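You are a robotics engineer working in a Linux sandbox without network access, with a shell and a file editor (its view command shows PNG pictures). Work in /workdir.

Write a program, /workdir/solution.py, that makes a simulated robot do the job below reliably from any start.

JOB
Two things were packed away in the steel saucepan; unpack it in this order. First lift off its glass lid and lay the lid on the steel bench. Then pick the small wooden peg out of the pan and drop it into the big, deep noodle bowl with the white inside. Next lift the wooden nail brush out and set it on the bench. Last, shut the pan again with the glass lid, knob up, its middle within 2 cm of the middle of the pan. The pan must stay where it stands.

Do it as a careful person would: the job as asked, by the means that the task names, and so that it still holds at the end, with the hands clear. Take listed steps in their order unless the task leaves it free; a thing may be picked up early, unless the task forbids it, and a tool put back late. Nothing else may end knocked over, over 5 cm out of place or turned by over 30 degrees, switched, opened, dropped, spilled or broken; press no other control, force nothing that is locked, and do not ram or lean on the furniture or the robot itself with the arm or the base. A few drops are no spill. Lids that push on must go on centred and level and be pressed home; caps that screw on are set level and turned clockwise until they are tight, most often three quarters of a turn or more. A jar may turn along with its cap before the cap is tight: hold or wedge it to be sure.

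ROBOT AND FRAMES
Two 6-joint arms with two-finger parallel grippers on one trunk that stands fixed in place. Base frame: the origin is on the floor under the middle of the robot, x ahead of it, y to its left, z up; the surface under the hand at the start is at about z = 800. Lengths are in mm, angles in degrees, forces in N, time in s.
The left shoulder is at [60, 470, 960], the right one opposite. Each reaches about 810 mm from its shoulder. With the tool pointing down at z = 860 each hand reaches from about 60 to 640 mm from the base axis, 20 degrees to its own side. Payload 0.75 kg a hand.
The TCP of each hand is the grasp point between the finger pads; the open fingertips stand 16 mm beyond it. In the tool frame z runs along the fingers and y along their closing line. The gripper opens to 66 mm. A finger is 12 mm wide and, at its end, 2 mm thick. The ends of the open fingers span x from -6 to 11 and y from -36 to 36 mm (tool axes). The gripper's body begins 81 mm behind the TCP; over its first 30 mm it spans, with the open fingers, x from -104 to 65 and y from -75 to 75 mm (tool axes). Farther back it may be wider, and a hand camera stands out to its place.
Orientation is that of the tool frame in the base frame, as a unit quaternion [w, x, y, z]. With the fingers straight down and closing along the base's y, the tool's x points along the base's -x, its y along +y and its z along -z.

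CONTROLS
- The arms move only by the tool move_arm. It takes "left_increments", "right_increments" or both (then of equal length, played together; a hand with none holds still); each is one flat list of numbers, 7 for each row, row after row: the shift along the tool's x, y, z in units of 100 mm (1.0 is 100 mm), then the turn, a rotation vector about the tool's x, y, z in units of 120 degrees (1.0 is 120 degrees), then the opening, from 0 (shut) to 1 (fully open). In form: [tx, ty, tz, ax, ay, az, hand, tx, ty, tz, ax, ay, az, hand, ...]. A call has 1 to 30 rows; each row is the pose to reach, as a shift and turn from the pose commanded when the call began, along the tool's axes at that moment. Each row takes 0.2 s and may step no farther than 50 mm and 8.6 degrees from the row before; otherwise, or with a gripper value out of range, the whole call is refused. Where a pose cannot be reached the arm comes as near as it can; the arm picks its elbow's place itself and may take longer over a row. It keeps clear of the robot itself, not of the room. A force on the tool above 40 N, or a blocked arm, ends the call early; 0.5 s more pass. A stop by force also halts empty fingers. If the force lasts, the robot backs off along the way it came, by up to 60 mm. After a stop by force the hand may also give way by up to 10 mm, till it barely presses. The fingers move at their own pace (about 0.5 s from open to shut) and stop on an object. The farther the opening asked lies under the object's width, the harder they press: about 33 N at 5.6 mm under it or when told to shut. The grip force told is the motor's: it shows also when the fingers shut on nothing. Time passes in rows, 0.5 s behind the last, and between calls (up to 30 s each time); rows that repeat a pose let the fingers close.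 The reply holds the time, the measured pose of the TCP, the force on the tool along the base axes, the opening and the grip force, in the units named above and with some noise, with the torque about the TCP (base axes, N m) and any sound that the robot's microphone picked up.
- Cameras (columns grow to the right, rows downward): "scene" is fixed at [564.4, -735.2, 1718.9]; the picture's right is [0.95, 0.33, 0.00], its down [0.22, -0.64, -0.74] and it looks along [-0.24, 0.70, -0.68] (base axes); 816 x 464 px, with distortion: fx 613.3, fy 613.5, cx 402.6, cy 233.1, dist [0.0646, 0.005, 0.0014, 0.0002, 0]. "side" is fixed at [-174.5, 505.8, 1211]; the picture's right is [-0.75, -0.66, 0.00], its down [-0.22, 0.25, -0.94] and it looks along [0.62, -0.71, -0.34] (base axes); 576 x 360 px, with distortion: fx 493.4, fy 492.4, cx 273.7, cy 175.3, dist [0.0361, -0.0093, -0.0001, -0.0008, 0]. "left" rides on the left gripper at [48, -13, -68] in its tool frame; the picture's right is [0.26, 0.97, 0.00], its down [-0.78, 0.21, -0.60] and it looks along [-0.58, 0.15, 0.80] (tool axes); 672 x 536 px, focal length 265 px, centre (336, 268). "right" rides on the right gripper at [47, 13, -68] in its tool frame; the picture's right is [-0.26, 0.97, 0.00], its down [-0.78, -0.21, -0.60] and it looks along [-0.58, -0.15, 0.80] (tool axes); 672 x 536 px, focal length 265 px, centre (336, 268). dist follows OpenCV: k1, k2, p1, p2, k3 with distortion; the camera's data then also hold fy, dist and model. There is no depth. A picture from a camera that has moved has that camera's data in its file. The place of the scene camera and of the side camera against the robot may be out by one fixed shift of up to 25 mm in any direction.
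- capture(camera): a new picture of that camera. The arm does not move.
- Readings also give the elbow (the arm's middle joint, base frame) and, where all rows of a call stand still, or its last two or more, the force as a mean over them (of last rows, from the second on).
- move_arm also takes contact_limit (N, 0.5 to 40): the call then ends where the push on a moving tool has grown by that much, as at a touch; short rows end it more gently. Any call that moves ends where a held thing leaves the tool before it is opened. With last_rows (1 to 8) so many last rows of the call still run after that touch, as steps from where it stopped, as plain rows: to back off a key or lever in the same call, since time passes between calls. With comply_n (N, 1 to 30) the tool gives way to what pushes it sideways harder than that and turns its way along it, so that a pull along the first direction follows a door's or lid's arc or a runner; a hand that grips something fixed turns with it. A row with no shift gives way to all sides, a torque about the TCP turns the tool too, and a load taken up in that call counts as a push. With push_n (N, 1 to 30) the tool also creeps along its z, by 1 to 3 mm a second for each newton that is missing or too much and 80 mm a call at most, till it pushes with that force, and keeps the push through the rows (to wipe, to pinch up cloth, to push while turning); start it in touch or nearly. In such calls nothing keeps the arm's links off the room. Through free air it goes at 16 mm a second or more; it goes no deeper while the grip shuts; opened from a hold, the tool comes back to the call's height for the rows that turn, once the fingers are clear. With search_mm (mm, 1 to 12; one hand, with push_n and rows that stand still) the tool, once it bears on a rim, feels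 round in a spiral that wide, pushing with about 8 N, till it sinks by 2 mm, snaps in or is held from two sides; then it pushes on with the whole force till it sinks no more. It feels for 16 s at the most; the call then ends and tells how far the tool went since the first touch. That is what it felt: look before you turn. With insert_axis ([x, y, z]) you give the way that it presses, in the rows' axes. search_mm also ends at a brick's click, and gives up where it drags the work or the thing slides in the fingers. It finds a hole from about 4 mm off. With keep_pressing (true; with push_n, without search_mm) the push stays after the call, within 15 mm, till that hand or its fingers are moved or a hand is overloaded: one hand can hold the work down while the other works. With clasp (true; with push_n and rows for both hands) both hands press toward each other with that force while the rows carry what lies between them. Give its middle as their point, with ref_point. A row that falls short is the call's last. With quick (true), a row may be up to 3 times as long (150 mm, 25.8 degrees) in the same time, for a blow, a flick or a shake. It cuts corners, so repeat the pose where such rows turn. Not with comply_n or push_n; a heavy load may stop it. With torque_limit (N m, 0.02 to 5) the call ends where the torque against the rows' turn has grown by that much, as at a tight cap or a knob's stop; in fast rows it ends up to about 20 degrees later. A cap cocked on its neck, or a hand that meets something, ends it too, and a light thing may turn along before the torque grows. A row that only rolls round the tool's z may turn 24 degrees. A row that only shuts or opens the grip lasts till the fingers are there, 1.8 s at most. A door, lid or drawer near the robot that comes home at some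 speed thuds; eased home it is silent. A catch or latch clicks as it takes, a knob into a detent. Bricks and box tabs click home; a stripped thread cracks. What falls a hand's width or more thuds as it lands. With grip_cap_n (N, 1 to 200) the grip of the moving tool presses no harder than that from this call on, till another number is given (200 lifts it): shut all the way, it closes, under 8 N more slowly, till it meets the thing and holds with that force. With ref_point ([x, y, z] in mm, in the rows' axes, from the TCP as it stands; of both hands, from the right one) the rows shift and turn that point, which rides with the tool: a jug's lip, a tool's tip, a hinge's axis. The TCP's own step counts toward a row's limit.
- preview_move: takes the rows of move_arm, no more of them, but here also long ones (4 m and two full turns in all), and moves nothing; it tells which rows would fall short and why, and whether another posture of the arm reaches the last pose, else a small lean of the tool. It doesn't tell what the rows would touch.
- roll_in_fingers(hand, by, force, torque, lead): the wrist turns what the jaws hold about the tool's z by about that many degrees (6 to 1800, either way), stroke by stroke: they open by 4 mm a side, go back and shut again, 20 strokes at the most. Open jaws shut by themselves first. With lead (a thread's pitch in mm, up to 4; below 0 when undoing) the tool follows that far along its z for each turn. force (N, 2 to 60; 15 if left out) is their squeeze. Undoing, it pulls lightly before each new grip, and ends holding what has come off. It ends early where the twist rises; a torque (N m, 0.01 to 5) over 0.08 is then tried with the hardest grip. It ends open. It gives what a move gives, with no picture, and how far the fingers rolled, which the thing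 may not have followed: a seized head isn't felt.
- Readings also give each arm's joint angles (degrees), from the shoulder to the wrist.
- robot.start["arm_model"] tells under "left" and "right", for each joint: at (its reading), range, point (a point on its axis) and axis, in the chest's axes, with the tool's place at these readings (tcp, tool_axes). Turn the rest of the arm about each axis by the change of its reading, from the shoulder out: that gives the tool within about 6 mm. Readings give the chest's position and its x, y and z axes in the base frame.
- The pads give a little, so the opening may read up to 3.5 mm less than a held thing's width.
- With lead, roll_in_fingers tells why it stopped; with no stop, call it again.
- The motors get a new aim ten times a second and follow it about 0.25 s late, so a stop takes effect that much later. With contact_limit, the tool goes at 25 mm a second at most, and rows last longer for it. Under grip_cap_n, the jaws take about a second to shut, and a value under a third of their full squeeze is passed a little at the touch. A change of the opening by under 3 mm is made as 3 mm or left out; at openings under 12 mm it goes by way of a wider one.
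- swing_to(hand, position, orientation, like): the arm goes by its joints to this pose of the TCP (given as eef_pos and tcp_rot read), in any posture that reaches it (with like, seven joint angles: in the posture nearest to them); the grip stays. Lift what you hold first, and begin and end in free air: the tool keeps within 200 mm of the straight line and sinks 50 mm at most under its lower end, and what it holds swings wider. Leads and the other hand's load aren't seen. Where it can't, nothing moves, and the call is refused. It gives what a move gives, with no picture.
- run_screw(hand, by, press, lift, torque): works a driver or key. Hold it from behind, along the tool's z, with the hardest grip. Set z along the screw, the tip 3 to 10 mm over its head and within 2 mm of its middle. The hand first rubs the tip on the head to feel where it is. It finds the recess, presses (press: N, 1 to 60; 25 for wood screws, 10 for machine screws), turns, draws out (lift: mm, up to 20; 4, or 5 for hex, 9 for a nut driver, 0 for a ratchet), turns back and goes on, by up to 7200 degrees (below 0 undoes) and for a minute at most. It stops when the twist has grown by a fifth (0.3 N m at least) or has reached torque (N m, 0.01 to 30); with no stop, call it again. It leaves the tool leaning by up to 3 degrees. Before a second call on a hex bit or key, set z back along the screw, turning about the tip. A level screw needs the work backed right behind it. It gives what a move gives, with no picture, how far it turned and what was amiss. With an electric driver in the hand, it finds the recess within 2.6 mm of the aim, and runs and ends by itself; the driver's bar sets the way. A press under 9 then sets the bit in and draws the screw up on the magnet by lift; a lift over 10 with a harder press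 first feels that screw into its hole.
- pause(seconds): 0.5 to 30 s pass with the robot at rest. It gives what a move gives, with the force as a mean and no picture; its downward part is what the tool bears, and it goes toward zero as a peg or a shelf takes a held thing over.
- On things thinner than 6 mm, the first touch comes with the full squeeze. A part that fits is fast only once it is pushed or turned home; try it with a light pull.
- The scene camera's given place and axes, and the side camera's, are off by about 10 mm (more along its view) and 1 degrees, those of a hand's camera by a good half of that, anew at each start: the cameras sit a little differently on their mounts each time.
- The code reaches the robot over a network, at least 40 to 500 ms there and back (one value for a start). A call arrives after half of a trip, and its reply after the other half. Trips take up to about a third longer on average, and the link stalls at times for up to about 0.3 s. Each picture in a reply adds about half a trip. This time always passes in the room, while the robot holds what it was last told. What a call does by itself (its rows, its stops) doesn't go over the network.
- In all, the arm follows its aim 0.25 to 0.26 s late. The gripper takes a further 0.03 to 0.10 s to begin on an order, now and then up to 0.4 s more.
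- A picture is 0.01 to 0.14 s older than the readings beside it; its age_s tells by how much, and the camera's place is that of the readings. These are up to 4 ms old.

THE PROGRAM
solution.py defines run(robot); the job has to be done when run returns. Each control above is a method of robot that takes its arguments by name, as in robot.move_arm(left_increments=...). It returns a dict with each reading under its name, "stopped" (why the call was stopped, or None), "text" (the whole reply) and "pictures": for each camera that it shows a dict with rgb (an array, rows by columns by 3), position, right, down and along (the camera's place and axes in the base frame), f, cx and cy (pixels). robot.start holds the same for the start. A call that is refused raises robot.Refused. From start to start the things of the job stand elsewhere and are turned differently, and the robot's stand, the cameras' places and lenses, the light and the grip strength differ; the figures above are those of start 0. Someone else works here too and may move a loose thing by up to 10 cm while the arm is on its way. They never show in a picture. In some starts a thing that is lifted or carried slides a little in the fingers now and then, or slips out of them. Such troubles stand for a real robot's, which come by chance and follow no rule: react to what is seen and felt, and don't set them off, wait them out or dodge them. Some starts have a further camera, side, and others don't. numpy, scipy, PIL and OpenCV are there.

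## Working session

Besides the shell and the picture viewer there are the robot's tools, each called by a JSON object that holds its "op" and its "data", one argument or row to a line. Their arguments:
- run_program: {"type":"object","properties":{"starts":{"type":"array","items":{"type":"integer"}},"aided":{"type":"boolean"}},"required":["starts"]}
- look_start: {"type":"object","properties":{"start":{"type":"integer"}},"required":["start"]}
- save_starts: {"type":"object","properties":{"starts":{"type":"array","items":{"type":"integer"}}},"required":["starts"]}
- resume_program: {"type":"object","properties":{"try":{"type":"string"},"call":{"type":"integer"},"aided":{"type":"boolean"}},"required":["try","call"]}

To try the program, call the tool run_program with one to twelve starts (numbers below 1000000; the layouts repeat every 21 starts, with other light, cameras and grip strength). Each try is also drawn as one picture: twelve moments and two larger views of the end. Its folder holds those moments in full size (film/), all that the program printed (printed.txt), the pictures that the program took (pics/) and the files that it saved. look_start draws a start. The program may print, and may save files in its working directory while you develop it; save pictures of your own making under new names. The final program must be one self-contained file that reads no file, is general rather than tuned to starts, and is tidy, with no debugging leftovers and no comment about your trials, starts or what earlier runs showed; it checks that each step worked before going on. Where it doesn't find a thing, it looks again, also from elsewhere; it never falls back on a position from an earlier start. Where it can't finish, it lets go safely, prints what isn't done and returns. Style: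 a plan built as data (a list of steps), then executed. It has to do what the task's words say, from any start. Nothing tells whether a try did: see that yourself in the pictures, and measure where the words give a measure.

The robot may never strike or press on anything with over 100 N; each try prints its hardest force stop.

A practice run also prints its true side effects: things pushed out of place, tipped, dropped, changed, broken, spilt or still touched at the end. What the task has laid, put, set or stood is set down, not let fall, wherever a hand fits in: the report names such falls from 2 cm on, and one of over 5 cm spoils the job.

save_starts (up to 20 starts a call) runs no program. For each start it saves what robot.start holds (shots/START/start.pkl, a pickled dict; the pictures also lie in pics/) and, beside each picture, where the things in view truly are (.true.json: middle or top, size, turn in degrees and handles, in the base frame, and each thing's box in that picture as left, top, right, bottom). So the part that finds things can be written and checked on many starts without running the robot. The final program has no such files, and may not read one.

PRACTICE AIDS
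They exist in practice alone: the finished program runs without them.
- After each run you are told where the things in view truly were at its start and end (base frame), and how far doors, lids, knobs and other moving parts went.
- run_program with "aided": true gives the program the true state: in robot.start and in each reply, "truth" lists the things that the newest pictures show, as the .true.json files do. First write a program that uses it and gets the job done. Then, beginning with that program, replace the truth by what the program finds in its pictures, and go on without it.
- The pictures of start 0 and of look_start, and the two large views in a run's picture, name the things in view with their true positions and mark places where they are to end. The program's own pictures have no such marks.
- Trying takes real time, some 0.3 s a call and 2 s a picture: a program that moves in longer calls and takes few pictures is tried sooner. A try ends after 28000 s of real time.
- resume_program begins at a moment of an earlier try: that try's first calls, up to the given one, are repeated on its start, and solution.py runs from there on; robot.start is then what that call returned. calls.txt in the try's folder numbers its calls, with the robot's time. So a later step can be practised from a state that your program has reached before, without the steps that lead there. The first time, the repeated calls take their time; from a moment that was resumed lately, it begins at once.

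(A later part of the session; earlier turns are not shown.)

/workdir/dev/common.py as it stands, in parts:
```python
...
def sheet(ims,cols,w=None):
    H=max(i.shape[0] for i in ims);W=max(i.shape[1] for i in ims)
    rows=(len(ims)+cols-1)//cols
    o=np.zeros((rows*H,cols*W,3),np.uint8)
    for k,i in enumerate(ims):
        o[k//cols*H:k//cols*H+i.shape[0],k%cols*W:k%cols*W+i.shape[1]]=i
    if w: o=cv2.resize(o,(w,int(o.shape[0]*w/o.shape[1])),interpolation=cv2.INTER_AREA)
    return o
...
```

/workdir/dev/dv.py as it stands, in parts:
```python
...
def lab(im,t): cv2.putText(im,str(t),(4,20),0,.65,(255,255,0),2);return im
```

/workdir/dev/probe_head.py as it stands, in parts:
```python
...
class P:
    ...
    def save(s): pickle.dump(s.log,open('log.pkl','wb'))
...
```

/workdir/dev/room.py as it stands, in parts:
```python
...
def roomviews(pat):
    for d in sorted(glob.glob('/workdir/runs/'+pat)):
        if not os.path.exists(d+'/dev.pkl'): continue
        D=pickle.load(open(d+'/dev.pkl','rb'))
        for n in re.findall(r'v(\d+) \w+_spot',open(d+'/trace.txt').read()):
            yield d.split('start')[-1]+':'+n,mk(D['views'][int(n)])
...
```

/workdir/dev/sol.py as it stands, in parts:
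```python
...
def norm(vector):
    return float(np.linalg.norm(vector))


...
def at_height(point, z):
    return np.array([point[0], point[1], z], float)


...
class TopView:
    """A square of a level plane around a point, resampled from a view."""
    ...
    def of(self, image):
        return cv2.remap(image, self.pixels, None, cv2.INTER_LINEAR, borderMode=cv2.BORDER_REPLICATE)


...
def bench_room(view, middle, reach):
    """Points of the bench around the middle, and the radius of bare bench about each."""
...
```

```bash
cd /workdir && cat src/30_round.py src/40_wood.py; cat build.sh; cat dev/h_roll.py
```

```text
# ---------------------------------------------------------------- round things

# A ring of a round thing: its radius, its height over the first ring, the rounding of its
# edge, and 1 where it is darker than what surrounds it.
Ring = namedtuple("Ring", "radius height rounding sign")

LID_RINGS = (Ring(14.0, 0.0, 6.1, 1), Ring(89.3, -42.0, 0.0, 0), Ring(81.3, -38.8, 0.0, 0))
PAN_RINGS = (Ring(82.3, 0.0, 0.0, 0), Ring(87.3, 87.2, 1.5, 0))
BOWL_RINGS = (Ring(92.0, 0.0, 1.5, 0),)

SPOKES = np.array([direction(yaw) for yaw in range(0, 360, 5)])


def ring_outline(ring, centre, axis, eye):
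    """Points of a ring's outline as seen from the eye."""
    spokes = SPOKES @ turn_between(UP, axis).T
    core = centre + ring.height * axis + ring.radius * spokes
    along = np.roll(spokes, -len(spokes) // 4, axis=0)
    return (core + ring.rounding * unit(np.cross(along, eye - core)))[::-1]


def ring_candidates(view, ring, near, reach, count):
    """The likeliest centres of a level ring within reach of a point, at about its height."""
    radius = ring.radius + ring.rounding
    cell = max(1.0, (view.eye[2] - near[2]) / 160)
    top = TopView(view, near, reach + 1.2 * radius, cell)
    down, right = np.gradient(cv2.GaussianBlur(top.of(view.light), (0, 0), 0.7))
    slope = right + 1j * down
    order, full = (1, 0.15) if ring.sign else (2, 0.04)
    field = np.exp(1j * order * np.angle(slope)) * np.minimum(abs(slope) / full, 1) * top.clear
    span = np.arange(-int(1.2 * radius / cell) - 2, int(1.2 * radius / cell) + 3)
    spot = span + 1j * span[:, None]
    votes = []
    for scale in (0.94, 0.97, 1.0, 1.03, 1.06):
        band = np.exp(-0.5 * ((abs(spot) - scale * radius / cell) / 1.2) ** 2)
        kernel = np.exp(1j * order * np.angle(spot)) * band / band.sum()
        votes.append(sum(cv2.filter2D(part(field).copy(), -1, part(kernel).copy(), borderType=cv2.BORDER_CONSTANT)
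                         for part in (np.real, np.imag)))
    votes = np.max(votes, axis=0) * (np.linalg.norm(top.points - near, axis=2) <= reach)
    peaks = (votes == maximum_filter(votes, int(12 / cell) | 1)) & (votes > 0.1)
    return top.points[peaks][np.argsort(-votes[peaks])[:count]]


def fit_round(view, rings, centre, axis, lean):
    """Fit a round thing whose first ring is near the centre; its axis may be off by the lean."""
    def outline(values, parts=rings):
        pose = centre + values[:3], turn([*values[3:], 0]) @ axis
        return [view.project(ring_outline(ring, *pose, view.eye)) for ring in parts]

    signs = [ring.sign for ring in rings]
    first, _ = fit_outline(view, lambda values: outline(values, rings[:1]), signs[:1], np.zeros(5),
                           (20, 20, 6, 2, 2), (12, 8, 5, 3))
    tilts = [np.zeros(3)] + [tilt * direction(yaw) for tilt in range(5, lean + 1, 5) for yaw in range(0, 360, 300 // tilt)]
    reach = max(7, round(6 * view.focal / (norm(centre - view.eye) + 30)))
    fits = []
    for tilt in tilts:
        values, met = fit_outline(view, outline, signs, [*first[:3], *tilt[:2]], (20, 20, 8, lean, lean),
                                  (reach, 7, 5, 3, 2))
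        shown = sample(view.clear, np.array(outline(values))).sum(axis=1)
        shares = met.reshape(len(rings), -1).sum(axis=1) / np.maximum(shown, 0.4 * len(SPOKES))
        quality = (shares.mean() + shares.min()) / 2
        fits.append(Sighting(centre + values[:3], turn([*values[3:], 0]) @ axis, quality, rings))
    return max(fits, key=lambda fit: fit.quality)


def find_round(view, rings, near, reach, lean):
    """Fits of a round thing whose first ring is within reach of a point, at about its height."""
    return [fit_round(view, rings, centre, UP, lean) for centre in ring_candidates(view, rings[0], near, reach, 3)]


def is_white_inside(view, bowl):
    inside = np.vstack([bowl.centre + radius * SPOKES for radius in (40, 55, 70, 82)])
    light = sample(view.light, view.project(inside[view.shows(inside)]))
    return len(light) > 60 and np.median(light) > np.log(130)


# ---------------------------------------------------------------- wooden things and free bench

Bar = namedtuple("Bar", "length width height")

PEG = Bar(72.0, 14.5, 10.0)
BRUSH_HEIGHT = 34.0

# The ways the brush can lie, each as its roll about its length.
UPRIGHT, ON_SIDE, ON_BACK = 0, 85, 180

# Points on the brush's rounded wood and on its bristles, from its middle, with its back up.
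WOOD = np.array([[36 * np.sign(spoke[0]), 6.7 * np.sign(spoke[1]), 8 + 6 * face]
                 + (8 + 3 * np.cos(edge)) * spoke + 3 * face * np.sin(edge) * UP
                 for spoke in SPOKES[1::3] for edge in np.radians([0, 30, 60, 90]) for face in (1, -1)])
BRISTLES = np.array(list(product((-39, 39), (-12, 12), (-16, -2))))


def bar_scores(warmth, clear, length, width, fringe):
    """How well a bar along the rows, warmer in colour than all around it, fits at each cell."""
    def mean(image, along, across):
        return cv2.blur(image, (int(along) | 1, int(across) | 1))

    def contrast(shift):
        return np.tanh((inner - np.roll(beside, shift, 0)) / 0.2) * clear * np.roll(clear, shift, 0)

    inner, beside, gap = mean(warmth, 3, width - 1), mean(warmth, 3, 3), round(width / 2 + fringe)
    sides = np.minimum(contrast(gap), contrast(-gap))
    beyond, gap = mean(np.maximum(sides, 0), length / 4, 1), round(0.7 * length)
    return mean(sides, length, 1) - 0.4 * (np.roll(beyond, gap, 1) + np.roll(beyond, -gap, 1))


def bar_candidates(view, bar, near, reach, count):
    """The likeliest places of a bar whose middle is within reach of a point, at about its height."""
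    top = TopView(view, near, reach + bar.length, 1.0)
    warmth, clear = top.of(view.warmth), top.clear.astype(np.float32)
    allowed = np.linalg.norm(top.points - near, axis=2) <= reach
    middle, slope = (len(warmth) - 1) / 2, (view.eye - near) / (view.eye - near)[2]
    found, chosen = [], []
    for yaw in range(0, 180, 3):
        along, across = direction(yaw), direction(yaw + 90)
        warp = cv2.getRotationMatrix2D((middle, middle), yaw, 1.0)
        scores = allowed * bar_scores(*(cv2.warpAffine(image, warp, image.shape) for image in (warmth, clear)),
                                      bar.length, bar.width, 3 + bar.height / 2 * abs(slope @ across))
        for row, column in np.argwhere((scores > 0.15) & (scores == cv2.dilate(scores, np.ones((25, 25))))):
            centre = near + (column - middle) * along + (row - middle) * across
            found.append(Sighting(centre, along, float(scores[row, column]), bar))
    for candidate in sorted(found, key=lambda candidate: -candidate.quality):
        if len(chosen) < count and all(apart(candidate.centre, other.centre) > 20 for other in chosen):
            chosen.append(candidate)
    return chosen


def fit_peg(view, peg):
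    """Centre a peg on its grey spring, and point its axis away from the notch in its tail."""
    def warmth(points):
        return sample(view.warmth, view.project(points))

    def patch(along, across):
        return peg.centre + along[:, None, None] * peg.axis + across[:, None] * np.cross(UP, peg.axis)

    places = patch(np.arange(-20, 20.1, 0.5), np.arange(-5, 5.1, 0.5)).reshape(-1, 1, 3)
    wood = warmth(places + 5 * SPOKES[::2]).reshape(-1, 3, 12).mean(axis=2).min(axis=1)
    spring = np.tanh((wood - warmth(places + 1.5 * SPOKES[::12]).mean(axis=1)) / 0.2)
    pale = np.median(sample(view.light, view.project(places))) > np.median(view.light) - 0.3
    peg = peg._replace(centre=places[spring.argmax(), 0], quality=(0.6 + 0.4 * pale) * (peg.quality + spring.max()) / 2)
    ahead, behind = (warmth(patch(way * np.arange(10.0, 26), np.array([-1.5, 1.5]))).mean() for way in (1, -1))
    return peg._replace(axis=peg.axis if ahead > behind else -peg.axis)


def find_peg(view, floor, reach):
    """Fits of the peg's top, where it lies within reach of a point on a floor."""
    half = PEG.height / 2 * UP
    return [fit_peg(view, peg._replace(centre=peg.centre + half)) for peg in bar_candidates(view, PEG, floor + half, reach, 4)]


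def brush_rotation(yaw, roll):
    return turn([0, 0, yaw]) @ turn([roll, 0, 0])


def bristle_mismatch(view, middle, rotation):
    """The share of lines along the brush that look bristly where they should not, or the reverse."""
    toward = view.eye - middle
    across, offsets = unit(np.cross(rotation[:, 0], toward)), np.arange(-26.0, 27, 2)
    lines = middle + np.arange(-30, 30, 1.5)[:, None, None] * rotation[:, 0] + offsets[:, None] * across
    light = sample(view.light, view.project(lines))
    roughness = np.median(abs(light[:-4] - 2 * light[2:-2] + light[4:]), axis=0) * norm(toward)
    wood, bristles = ((offsets > min(part)) & (offsets < max(part))
                      for part in (WOOD @ rotation.T @ across, BRISTLES @ rotation.T @ across))
    return np.mean(abs(np.clip((roughness - 5) / 8, 0, 1) - (bristles & ~(wood & (toward @ rotation[:, 2] > 0)))))


def wood_contour(view, middle, rotation):
    """Points round the brush's wood where it borders on the background, in the brush's own frame."""
    wood, bristles = (view.project(middle + part @ rotation.T).astype(np.float32) for part in (WOOD, BRISTLES))
    hull = cv2.convexHull(wood, returnPoints=False).ravel()
    loop = WOOD[np.r_[hull, hull[0]]]
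    run = np.r_[0, np.cumsum(np.linalg.norm(np.diff(loop, axis=0), axis=1))]
    loop = np.transpose([np.interp(np.arange(0, run[-1], 2.5), run, values) for values in loop.T])
    if (view.eye - middle) @ rotation[:, 2] > 0:
        return loop
    return loop[[cv2.pointPolygonTest(cv2.convexHull(bristles), tuple(pixel), False) < 0
                 for pixel in view.project(middle + loop @ rotation.T)]]


def fit_brush(view, wood, yaw, roll):
    """Fit the brush to a likely place of its wood."""
    def outline(values):
        return [view.project(middle + values[:3] + contour @ brush_rotation(yaw + values[3], roll).T)]

    middle = wood.centre - brush_rotation(yaw, roll) @ WOOD.mean(axis=0)
    contour = wood_contour(view, middle, brush_rotation(yaw, roll))
    reaches = (max(5, round(5 * view.focal / norm(middle - view.eye))), 5, 3, 2)
    values, met = max((fit_outline(view, outline, [0], [*(along * wood.axis), 0], (15, 15, 3, 10), reaches)
                       for along in (0, -7, 7)), key=lambda fit: fit[1].sum())
    share = met.sum() / max(sample(view.clear, outline(values)[0]).sum(), 0.7 * len(met))
    mismatch = bristle_mismatch(view, middle + values[:3], brush_rotation(yaw + values[3], roll))
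    quality = 0.8 * share + 0.2 * wood.quality - 0.5 * mismatch - abs(values[2]) / 80
    return Sighting(middle + values[:3] + BRUSH_HEIGHT / 2 * UP, direction(yaw + values[3]), quality, roll)


def find_brush(view, floor, reach):
    """Fits of the brush's top, where it lies within reach of a point on a floor."""
    fits = []
    for roll in (UPRIGHT, ON_SIDE, ON_BACK):
        wood = WOOD @ brush_rotation(0, roll).T
        near = floor + (BRUSH_HEIGHT / 2 + wood[:, 2].mean()) * UP
        fits += [fit_brush(view, candidate, heading(candidate.axis) + about, roll)
                 for candidate in bar_candidates(view, Bar(*np.ptp(wood, axis=0)), near, reach, 3)
                 for about in ((0, 180) if roll == ON_SIDE else (0,))]
    return fits


def bench_room(view, middle, reach):
    """Points of the bench around the middle, and the radius of bare bench about each."""
    cell = 2.0
    top = TopView(view, at_height(middle, BENCH_Z), reach, cell)
    edges = np.zeros(view.light.shape, np.uint8)
    for channel, gain in ((view.light, 1000), (view.warmth, 1500)):
        smooth = cv2.GaussianBlur(channel, (0, 0), 1.0)
        down, right = np.gradient(gain * (smooth - cv2.GaussianBlur(channel, (0, 0), 6.0)))
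        edges |= cv2.Canny(right.astype(np.int16), down.astype(np.int16), 18, 40, L2gradient=True)
    _, labels, stats, _ = cv2.connectedComponentsWithStats(edges)
    long_enough = stats[:, 2:4].max(axis=1) > 20 * view.focal / (view.eye[2] - BENCH_Z)
    edges = cv2.dilate(edges * long_enough[labels], np.ones((7, 7)))
    bare = ((top.of(edges) == 0) & top.clear).astype(np.uint8)
    _, labels, stats, _ = cv2.connectedComponentsWithStats(1 - bare)
    bare[(stats[:, 2:4].max(axis=1) * cell < 56)[labels]] = 1  # water marks
    count, labels, stats, _ = cv2.connectedComponentsWithStats(cv2.morphologyEx(bare, cv2.MORPH_OPEN, np.ones((13, 13))))
    if count > 1:
        bare = (labels == 1 + stats[1:, cv2.CC_STAT_AREA].argmax()).astype(np.uint8)
    return top.points, cell * cv2.distanceTransform(np.pad(bare, 1), cv2.DIST_L2, 5)[1:-1, 1:-1]


#!/bin/bash
# build.sh final | dev [hook]
cd /workdir; cat src/*.py > dev/sol.py
if [ "$1" = final ]; then cp dev/sol.py solution.py; else cat dev/sol.py dev/tail.py $2 > solution.py; fi
python3 -c "import ast;ast.parse(open('solution.py').read())"

def _hook(spy,wrapm):
    def exp(job):
        arm=job.arms[0];arm.tilt=np.array([1.2,1.1,0]);arm.true_up(UP,UP)
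        job.seen['pan']=Sighting(np.array([329,150,809.]),unit(np.array([-.058,0,1])),1,PAN_RINGS)
        job.seen['bowl']=Sighting(np.array([350,-212,885.]),UP,1,BOWL_RINGS)
        job.seen['lid']=Sighting(np.array([364,424,853.]),UP,1,LID_RINGS)
        T=lambda:spy.T['nail brush']
        def tb():
            t=T();return Sighting(at_height(t['centre'],835)-[0,3,0],direction(t['yaw']),1,BRUSH_ON_SIDE)
        f=Job.fits;Job.fits=lambda s,v,n,*a:[tb()] if n=='brush' else f(s,v,n,*a)
        job.look_at(arm,np.array([330,270,830.]),170);job.seen['brush']=tb()
        job.put_on_bench(arm,'brush',np.array([380,620,800.]),(-90,))
        for way,h in((1,30),(1,30),(-1,30),(-1,30),(-1,30),(1,30),(1,30)):
            for d in(170,):job.look_at(arm,tb().centre,d)
            b=tb();print('Stopped T',T());n=np.cross(UP,b.axis);n=n*np.sign(n[0])*way
            R=hand_rotation(wrap(2*(heading(b.axis)+45))/2-45);arm.gap_asked=0
            p=at_height(b.centre,800+h-4+16)-32*n
            arm.settle(p+60*UP,R);arm.look();arm.settle(p,R,speed=60,within=1.5)
            for k in range(1,7):
                arm.move(p+10*k*n,R,speed=30);print('Stopped',k,arm.position.round(),T()['centre'],T()['tilt'],T()['yaw'])
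    PLAN[:]=[Step('x',exp,())]
```

```bash
cd /workdir && cat dev/tail.py; cat dev/ev.py; cat dev/ed.py; ls runs | tail -30
```

```text
# ======== development wrapper
import pickle, traceback, sys, io
np.set_printoptions(precision=2, suppress=True, linewidth=200)
_NAMES={'lid':'saucepan lid','pan':'saucepan','peg':'bag peg','brush':'nail brush','bowl':'noodle bowl'}
class _Spy:
    def __init__(s,r):
        s.r=r;s.start=r.start;s.Refused=r.Refused;s.log=[('start',{},r.start)];s.T={};s.t=r.start.get('time',0);s.spots=[];s.views=[];s.note(r.start)
    def note(s,r):
        for t in r.get('truth') or []: s.T[t['name']]=t
        s.t=r.get('time',s.t)
    def __getattr__(s,n):
        def f(**k):
            r=getattr(s.r,n)(**k);s.log.append((n,k,{a:b for a,b in r.items() if a!='pictures'}));s.note(r)
            for l in r['text'].split('\n'):
                if not l.startswith(('left_','right_','time','chest','taken','stops so','left joints','right joints')): print('   !!',s.t,l[:260])
            return r
        return f
def _true(T,name):
    t=T.get(_NAMES[name])
    if not t: return None
    if name=='lid': return np.array(t['handles'][0])+[0,0,1]
    c=np.array(t['centre'])
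    if name=='pan': return at_height(c-79.6*direction(t['yaw']),809)
    if name=='peg': return np.array(T["bag peg's sprung half"]['pivot'])+[0,0,5]
    if name=='bowl': return at_height(c,885)
    return c+[0,0,17]
_pl=lambda r:(*r[:3],r[3] if type(r[3])==int else None)
_run=run
def run(robot):
    spy=_Spy(robot);out=io.StringIO();so=sys.stdout;sys.stdout=out
    def wrapm(cls,n,after=None,before=None):
        f=getattr(cls,n)
        def g(*a,**k):
            if before: before(*a,**k)
            r=f(*a,**k)
            if after: after(r,*a,**k)
            return r
        setattr(cls,n,g)
    def vinit(r,v,pic,*a): v.raw=pic['rgb']
    wrapm(View,'__init__',vinit)
    def look(v,arm,*a):
        v.n=len(spy.views);spy.views.append(dict(png=cv2.imencode('.png',v.raw)[1],eye=v.eye,axes=v.axes,clear=np.packbits(v.clear>.5),side=arm.side,pos=arm.position,rot=arm.rotation,gap=arm.gap,holding=arm.holding,T=dict(spy.T),t=spy.t))
    wrapm(Arm,'look',look)
    def spot(r,job,v,name,near,reach,*a,**k):
        t=_true(spy.T,name);spy.spots.append((v.n,name,near,reach,r and _pl(r),{a:_pl(b) for a,b in job.seen.items()}))
        print('  %.0fs v%d spot'%(spy.t,v.n),name,'eye',v.eye.round(),*(['NONE true',t] if r is None else [r.centre.round(1),r.axis,'q%.2f'%r.quality+({ON_BACK:' BACK',ON_SIDE:' SIDE'}.get(r.shape,'')),'' if t is None else 'err %s'%(r.centre-t).round(1)]))
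    wrapm(Job,'spot',spot)
    wrapm(Arm,'move',lambda r,a,p,*x,**k:print('      mv',a.side[0],'%.0fs'%spy.t,np.round(p),'miss',(a.position-p).round(1),'yaw %.0f lean %.0f'%(hand_yaw(a.rotation),angle_between(a.rotation[:,2],-UP)),'F',a.force,'gap',a.gap))
    wrapm(Arm,'nudge',lambda r,a,s:print('      nd',s,a.position,'F',a.force,'gap',a.gap))
    wrapm(Arm,'touch_down',lambda r,a,*x,**k:print('  touch',r,a.position))
    wrapm(Arm,'set_gap',lambda r,a,g,*x,**k:print('  gap',g,'->',a.gap,a.position,'yaw %.0f lean %.0f'%(hand_yaw(a.rotation),angle_between(a.rotation[:,2],-UP)),'F',a.force))
    for n in('bench_spot','relay_spot','place_of'): wrapm(Job,n,lambda r,*a,n=n,**k:print('  v%d'%(len(spy.views)-1),n,r))
    wrapm(Job,'withdraw',lambda r,j:print('mounts',[((a.mount[0]-a.stated_mount[0]).round(1),round(float(a.mount_quality),2)) for a in j.arms]))
    wrapm(Arm,'true_up',lambda r,a,*x:print('  tilt',a.side,a.tilt))
    fr=fit_round
    def fr2(v,rings,*a,**k):
        r=fr(v,rings,*a,**k)
        if sys._getframe(1).f_code.co_name not in('find_round','<listcomp>'): print('    v%d fit'%v.n,len(rings),r.centre.round(1),r.axis,'q%.2f'%r.quality)
        return r
    globals()['fit_round']=fr2
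    if '_hook' in globals(): _hook(spy,wrapm)
    try: _run(spy)
    except Exception: print('CRASH',traceback.format_exc())
    finally:
        sys.stdout=so;open('trace.txt','w').write(out.getvalue())
        pickle.dump(dict(log=spy.log[1:],views=spy.views,spots=spy.spots),open('dev.pkl','wb'))
        print('\n'.join(l[:200] for l in out.getvalue().split('\n') if l.startswith(('CRASH','Trying','Stopped','Not done'))))
import sys;sys.path.insert(0,'/workdir/dev')
from dv import *
N={'lid':'saucepan lid','pan':'saucepan','peg':'bag peg','brush':'nail brush','bowl':'noodle bowl'}
def events(d,names=N):
    D=pickle.load(open(d+'/dev.pkl','rb'));last={};st={};prev={}
    print('==',d.split('/')[-1])
    for i,(n,k,r) in enumerate(D['log']):
        prev=st;st={**st,**r}
        side='right' if 'right_increments' in k or k.get('camera')=='right' else 'left'
        for t in r.get('truth') or []:
            nm=[a for a in N if N[a]==t['name']];nm=nm[0] if nm else t['name']
            if nm not in N: continue
            c=np.array(t['centre'])
            if nm in last and norm(c-last[nm])>=(1.9 if nm in('pan','bowl') else 4):
                P=np.array(st[side+'_eef_pos']);g=st[side+'_grip_force'];R=qR(st[side+'_tcp_rot'])
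                if not(g>5 and norm(P-c)<45):
                    print(' #%d %.0fs'%(i+1,st['time']),nm,(c-last[nm]).astype(int),'->',c.astype(int),'yaw',t.get('yaw'),'tilt',t.get('tilt'),'|',side[0],'z%d'%prev.get(side+'_eef_pos',[0,0,0])[2],P.astype(int),'yaw %.0f lean %.0f'%(hand_yaw(R),angle_between(R[:,2],-UP)),'gap',st[side+'_finger_gap'],(r.get('stopped') or '')[:20])
                last[nm]=c
            last.setdefault(nm,c)
if __name__=='__main__':
    for a in sys.argv[1:]:
        for d in sorted(glob.glob('/workdir/runs/'+a)): events(d)
def sub(path,a,b):
    s=open(path).read();assert s.count(a)>=1,(path,a);open(path,'w').write(s.replace(a,b))
def between(path,a,b,new):
    s=open(path).read();i=s.index(a);j=s.index(b,i);open(path,'w').write(s[:i]+new+s[j:])
G,P,R,W,A,J=['/workdir/src/'+n+'.py' for n in('10_geometry','20_pictures','30_round','40_wood','50_arm','60_job')]
003_start0
004_start2
005_start3
006_start0
007_start0
008_start1
008_start2
008_start3
008_start4
008_start5
008_start8
009_start5
010_start10
010_start11
010_start12
010_start13
010_start14
010_start4
010_start5
010_start6
010_start7
010_start9
011_start10
011_start11
011_start12
011_start4
011_start5
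011_start9
012_start9
013_start9
```

```bash
cd /workdir && ls shots | head -50 | tr '\n' ' '; ls shots/3 shots/3/pics; python3 -c "
from PIL import Image
ims=[Image.open(f'shots/{s}/pics/000_scene.png').resize((544,309)) for s in (0,3,6,9,12,15)]
W=Image.new('RGB',(1088,927))
for i,m in enumerate(ims): W.paste(m,((i%2)*544,(i//2)*309))
W.save('v/a.png')"; cat dev/room.py; cat dev/dv.py
```

```text
0 1 10 11 12 13 14 15 16 17 18 19 2 20 21 22 23 24 25 26 27 28 29 3 30 31 32 33 34 35 36 37 38 39 4 5 6 7 8 9 shots/3:
pics
start.pkl

shots/3/pics:
000_left.json
000_left.png
000_left.true.json
000_right.json
000_right.png
000_right.true.json
000_scene.json
000_scene.png
000_scene.true.json
000_side.json
000_side.png
000_side.true.json
import sys,re;sys.path.insert(0,'/workdir/dev')
from dv import *
def roomviews(pat):
    for d in sorted(glob.glob('/workdir/runs/'+pat)):
        if not os.path.exists(d+'/dev.pkl'): continue
        D=pickle.load(open(d+'/dev.pkl','rb'))
        for n in re.findall(r'v(\d+) \w+_spot',open(d+'/trace.txt').read()):
            yield d.split('start')[-1]+':'+n,mk(D['views'][int(n)])
if __name__=='__main__':
    ims=[]
    for name,v in list(roomviews(sys.argv[1]))[int(sys.argv[2]):int(sys.argv[3])]:
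        mid=at_height(v.d['pos'],800);pts,rad=bench_room(v,mid,330)
        top=TopView(v,mid,330,2.0);im=top.of(v.raw).copy()
        im[rad==0]=im[rad==0]*[.6,.6,.6]+[90,0,0];im[rad>105]=im[rad>105]*[.6,.6,.6]+[0,90,0]
        ims.append(lab(np.ascontiguousarray(im[:,60:300]),name))
    save('/workdir/v/a.png',sheet(ims,6))
import sys;sys.path.insert(0,'/workdir/dev')
from common import *
import sol
from sol import *
np.set_printoptions(precision=2, suppress=True, linewidth=200)
BARS=dict(peg=PEG,brush=Bar(95,36,34))
def rd(r): return sorted(glob.glob("/workdir/runs/%03d_start%s"%(r if type(r)==tuple else (r,"*"))))[0]
def dev(r): return pickle.load(open(rd(r)+'/dev.pkl','rb'))
def mk(d):
    rgb=cv2.imdecode(d['png'],1);v=View(dict(rgb=rgb,f=d.get('f',265),cx=336,cy=268),d['eye'],d['axes'])
    v.clear=np.unpackbits(d['clear'])[:rgb.shape[0]*rgb.shape[1]].reshape(rgb.shape[:2]).astype(np.float32);v.raw=rgb;v.d=d
    return v
def draw(v,im,name,s,col=(0,255,0)):
    if s is None: return
    c,a=s[0],s[1]
    if name in('lid','pan','bowl'):
        for r in dict(lid=LID_RINGS,pan=PAN_RINGS,bowl=BOWL_RINGS)[name]:
            for p in v.project(ring_outline(r,c,a,v.eye)): cv2.circle(im,tuple(np.clip(p,-999,9999).round().astype(int)),1,col,-1)
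    elif name=='brush' and len(s)>3 and type(s[3])==int:
        R=brush_rotation(heading(a),s[3])
        for P,k in((WOOD,col),(BRISTLES,(0,255,255))): poly(im,cv2.convexHull(v.project(c-17*UP+P@R.T).astype(np.float32))[:,0],k,closed=True)
    else:
        b=BARS[name];n=np.cross(UP,a)
        poly(im,v.project(np.array([c+i*b.length/2*a+j*b.width/2*n for i,j in((1,1),(1,-1),(-1,-1),(-1,1))])),col,closed=True)
def lab(im,t): cv2.putText(im,str(t),(4,20),0,.65,(255,255,0),2);return im
```

View /workdir/v/a.png

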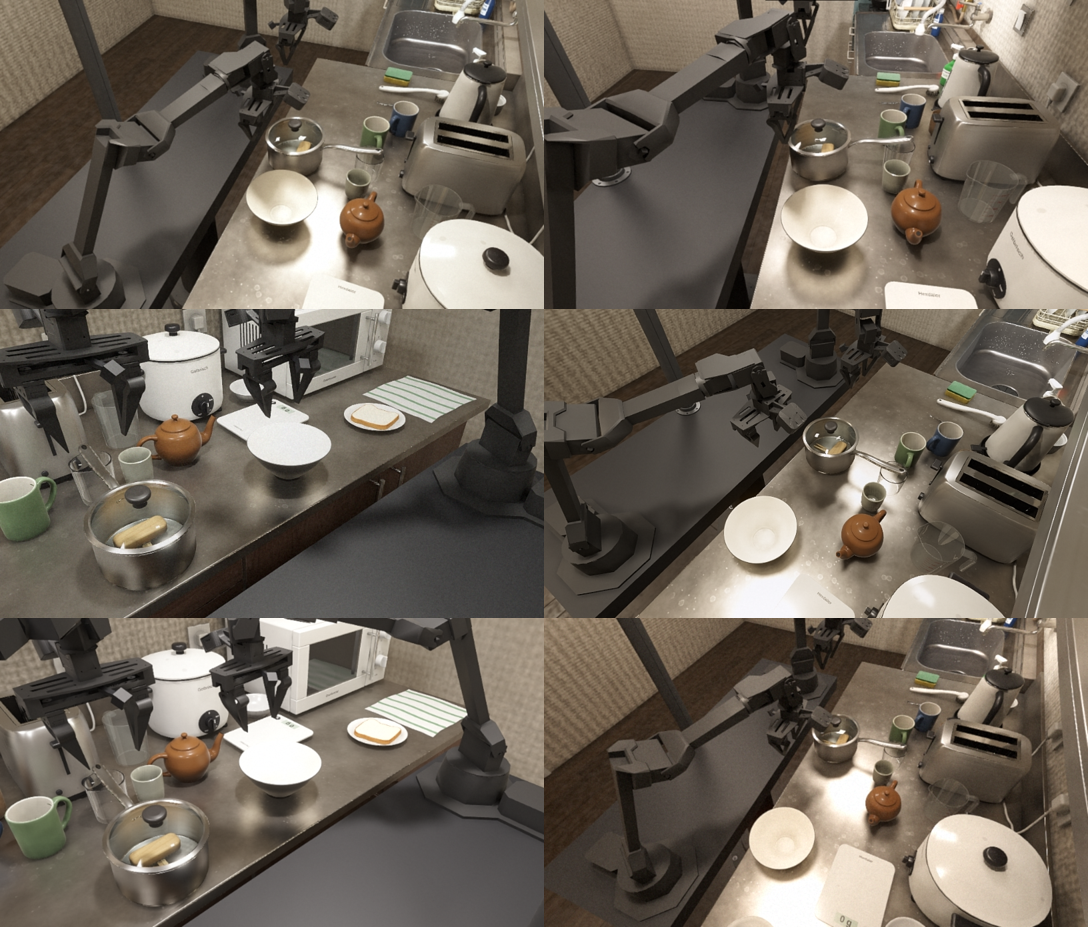

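```bash
cd /workdir && cat src/*.py > dev/sol.py && cat > dev/room2.py <<'E'
import sys,re;sys.path.insert(0,'/workdir/dev')
from room import *
ims=[]
for name,v in roomviews('01[01]*'):
    T=v.d['T'];lid=np.array(T['saucepan lid']['centre'])
    if lid[2]>850 or v.d['side']!='left': continue
    mid=at_height(v.d['pos'],800);pts,rad=bench_room(v,mid,330)
    rad=np.minimum(rad,np.linalg.norm((pts-lid)[...,:2],axis=-1)-90)
    i=np.unravel_index(rad.argmax(),rad.shape);print(name,'mid',mid[:2].round(),'lid',lid[:2],'best',pts[i][:2].round(),rad[i].round())
    top=TopView(v,mid,400,2.0);im=top.of(v.raw).copy()
    cv2.circle(im,(int(i[1]+35),int(i[0]+35)),int(rad[i]/2),(0,255,0),1)
    ims.append(lab(np.ascontiguousarray(im[:,110:400]),name))
save('/workdir/v/a.png',sheet(ims[:8],4))
E
python3 dev/room2.py
```

```text
11:14 mid [367. 495.] lid [397. 478.] best [371. 681.] 84.0
13:13 mid [327. 487.] lid [385. 486.] best [337. 721.] 88.0
14:18 mid [325. 495.] lid [369. 461.] best [339. 729.] 90.0
4:23 mid [340. 448.] lid [386. 444.] best [340. 688.] 92.0
5:14 mid [336. 499.] lid [374. 464.] best [316. 741.] 88.0
5:18 mid [336. 496.] lid [374. 464.] best [316. 740.] 88.0
5:23 mid [386. 489.] lid [374. 464.] best [328. 719.] 101.0
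5:27 mid [332. 503.] lid [374. 464.] best [318. 745.] 90.0
5:39 mid [329. 500.] lid [374. 464.] best [319. 742.] 88.0
5:43 mid [332. 502.] lid [374. 464.] best [320. 744.] 90.0
6:18 mid [372. 427.] lid [437. 435.] best [394. 645.] 86.0
7:14 mid [328. 444.] lid [360. 372.] best [318. 642.] 84.0
9:17 mid [320. 436.] lid [375. 417.] best [320. 652.] 85.0
9:21 mid [323. 433.] lid [375. 417.] best [319. 651.] 86.0
10:27 mid [334. 436.] lid [360. 408.] best [340. 672.] 96.0
11:23 mid [379. 492.] lid [428. 488.] best [393. 694.] 92.0
12:27 mid [331. 444.] lid [374. 441.] best [331. 674.] 88.0
4:23 mid [332. 441.] lid [371. 441.] best [344. 681.] 89.0
5:23 mid [331. 492.] lid [384. 453.] best [331. 730.] 90.0
9:27 mid [326. 438.] lid [364. 424.] best [314. 660.] 87.0
9:31 mid [325. 433.] lid [364. 424.] best [315. 661.] 88.0
9:35 mid [324. 434.] lid [364. 424.] best [314. 660.] 88.0
9:38 mid [325. 433.] lid [364. 424.] best [315. 661.] 87.0
9:41 mid [325. 434.] lid [364. 424.] best [317. 662.] 86.0
9:44 mid [324. 435.] lid [364. 424.] best [314. 661.] 88.0
9:47 mid [324. 434.] lid [364. 424.] best [314. 662.] 88.0
9:50 mid [324. 434.] lid [364. 424.] best [314. 660.] 88.0
```

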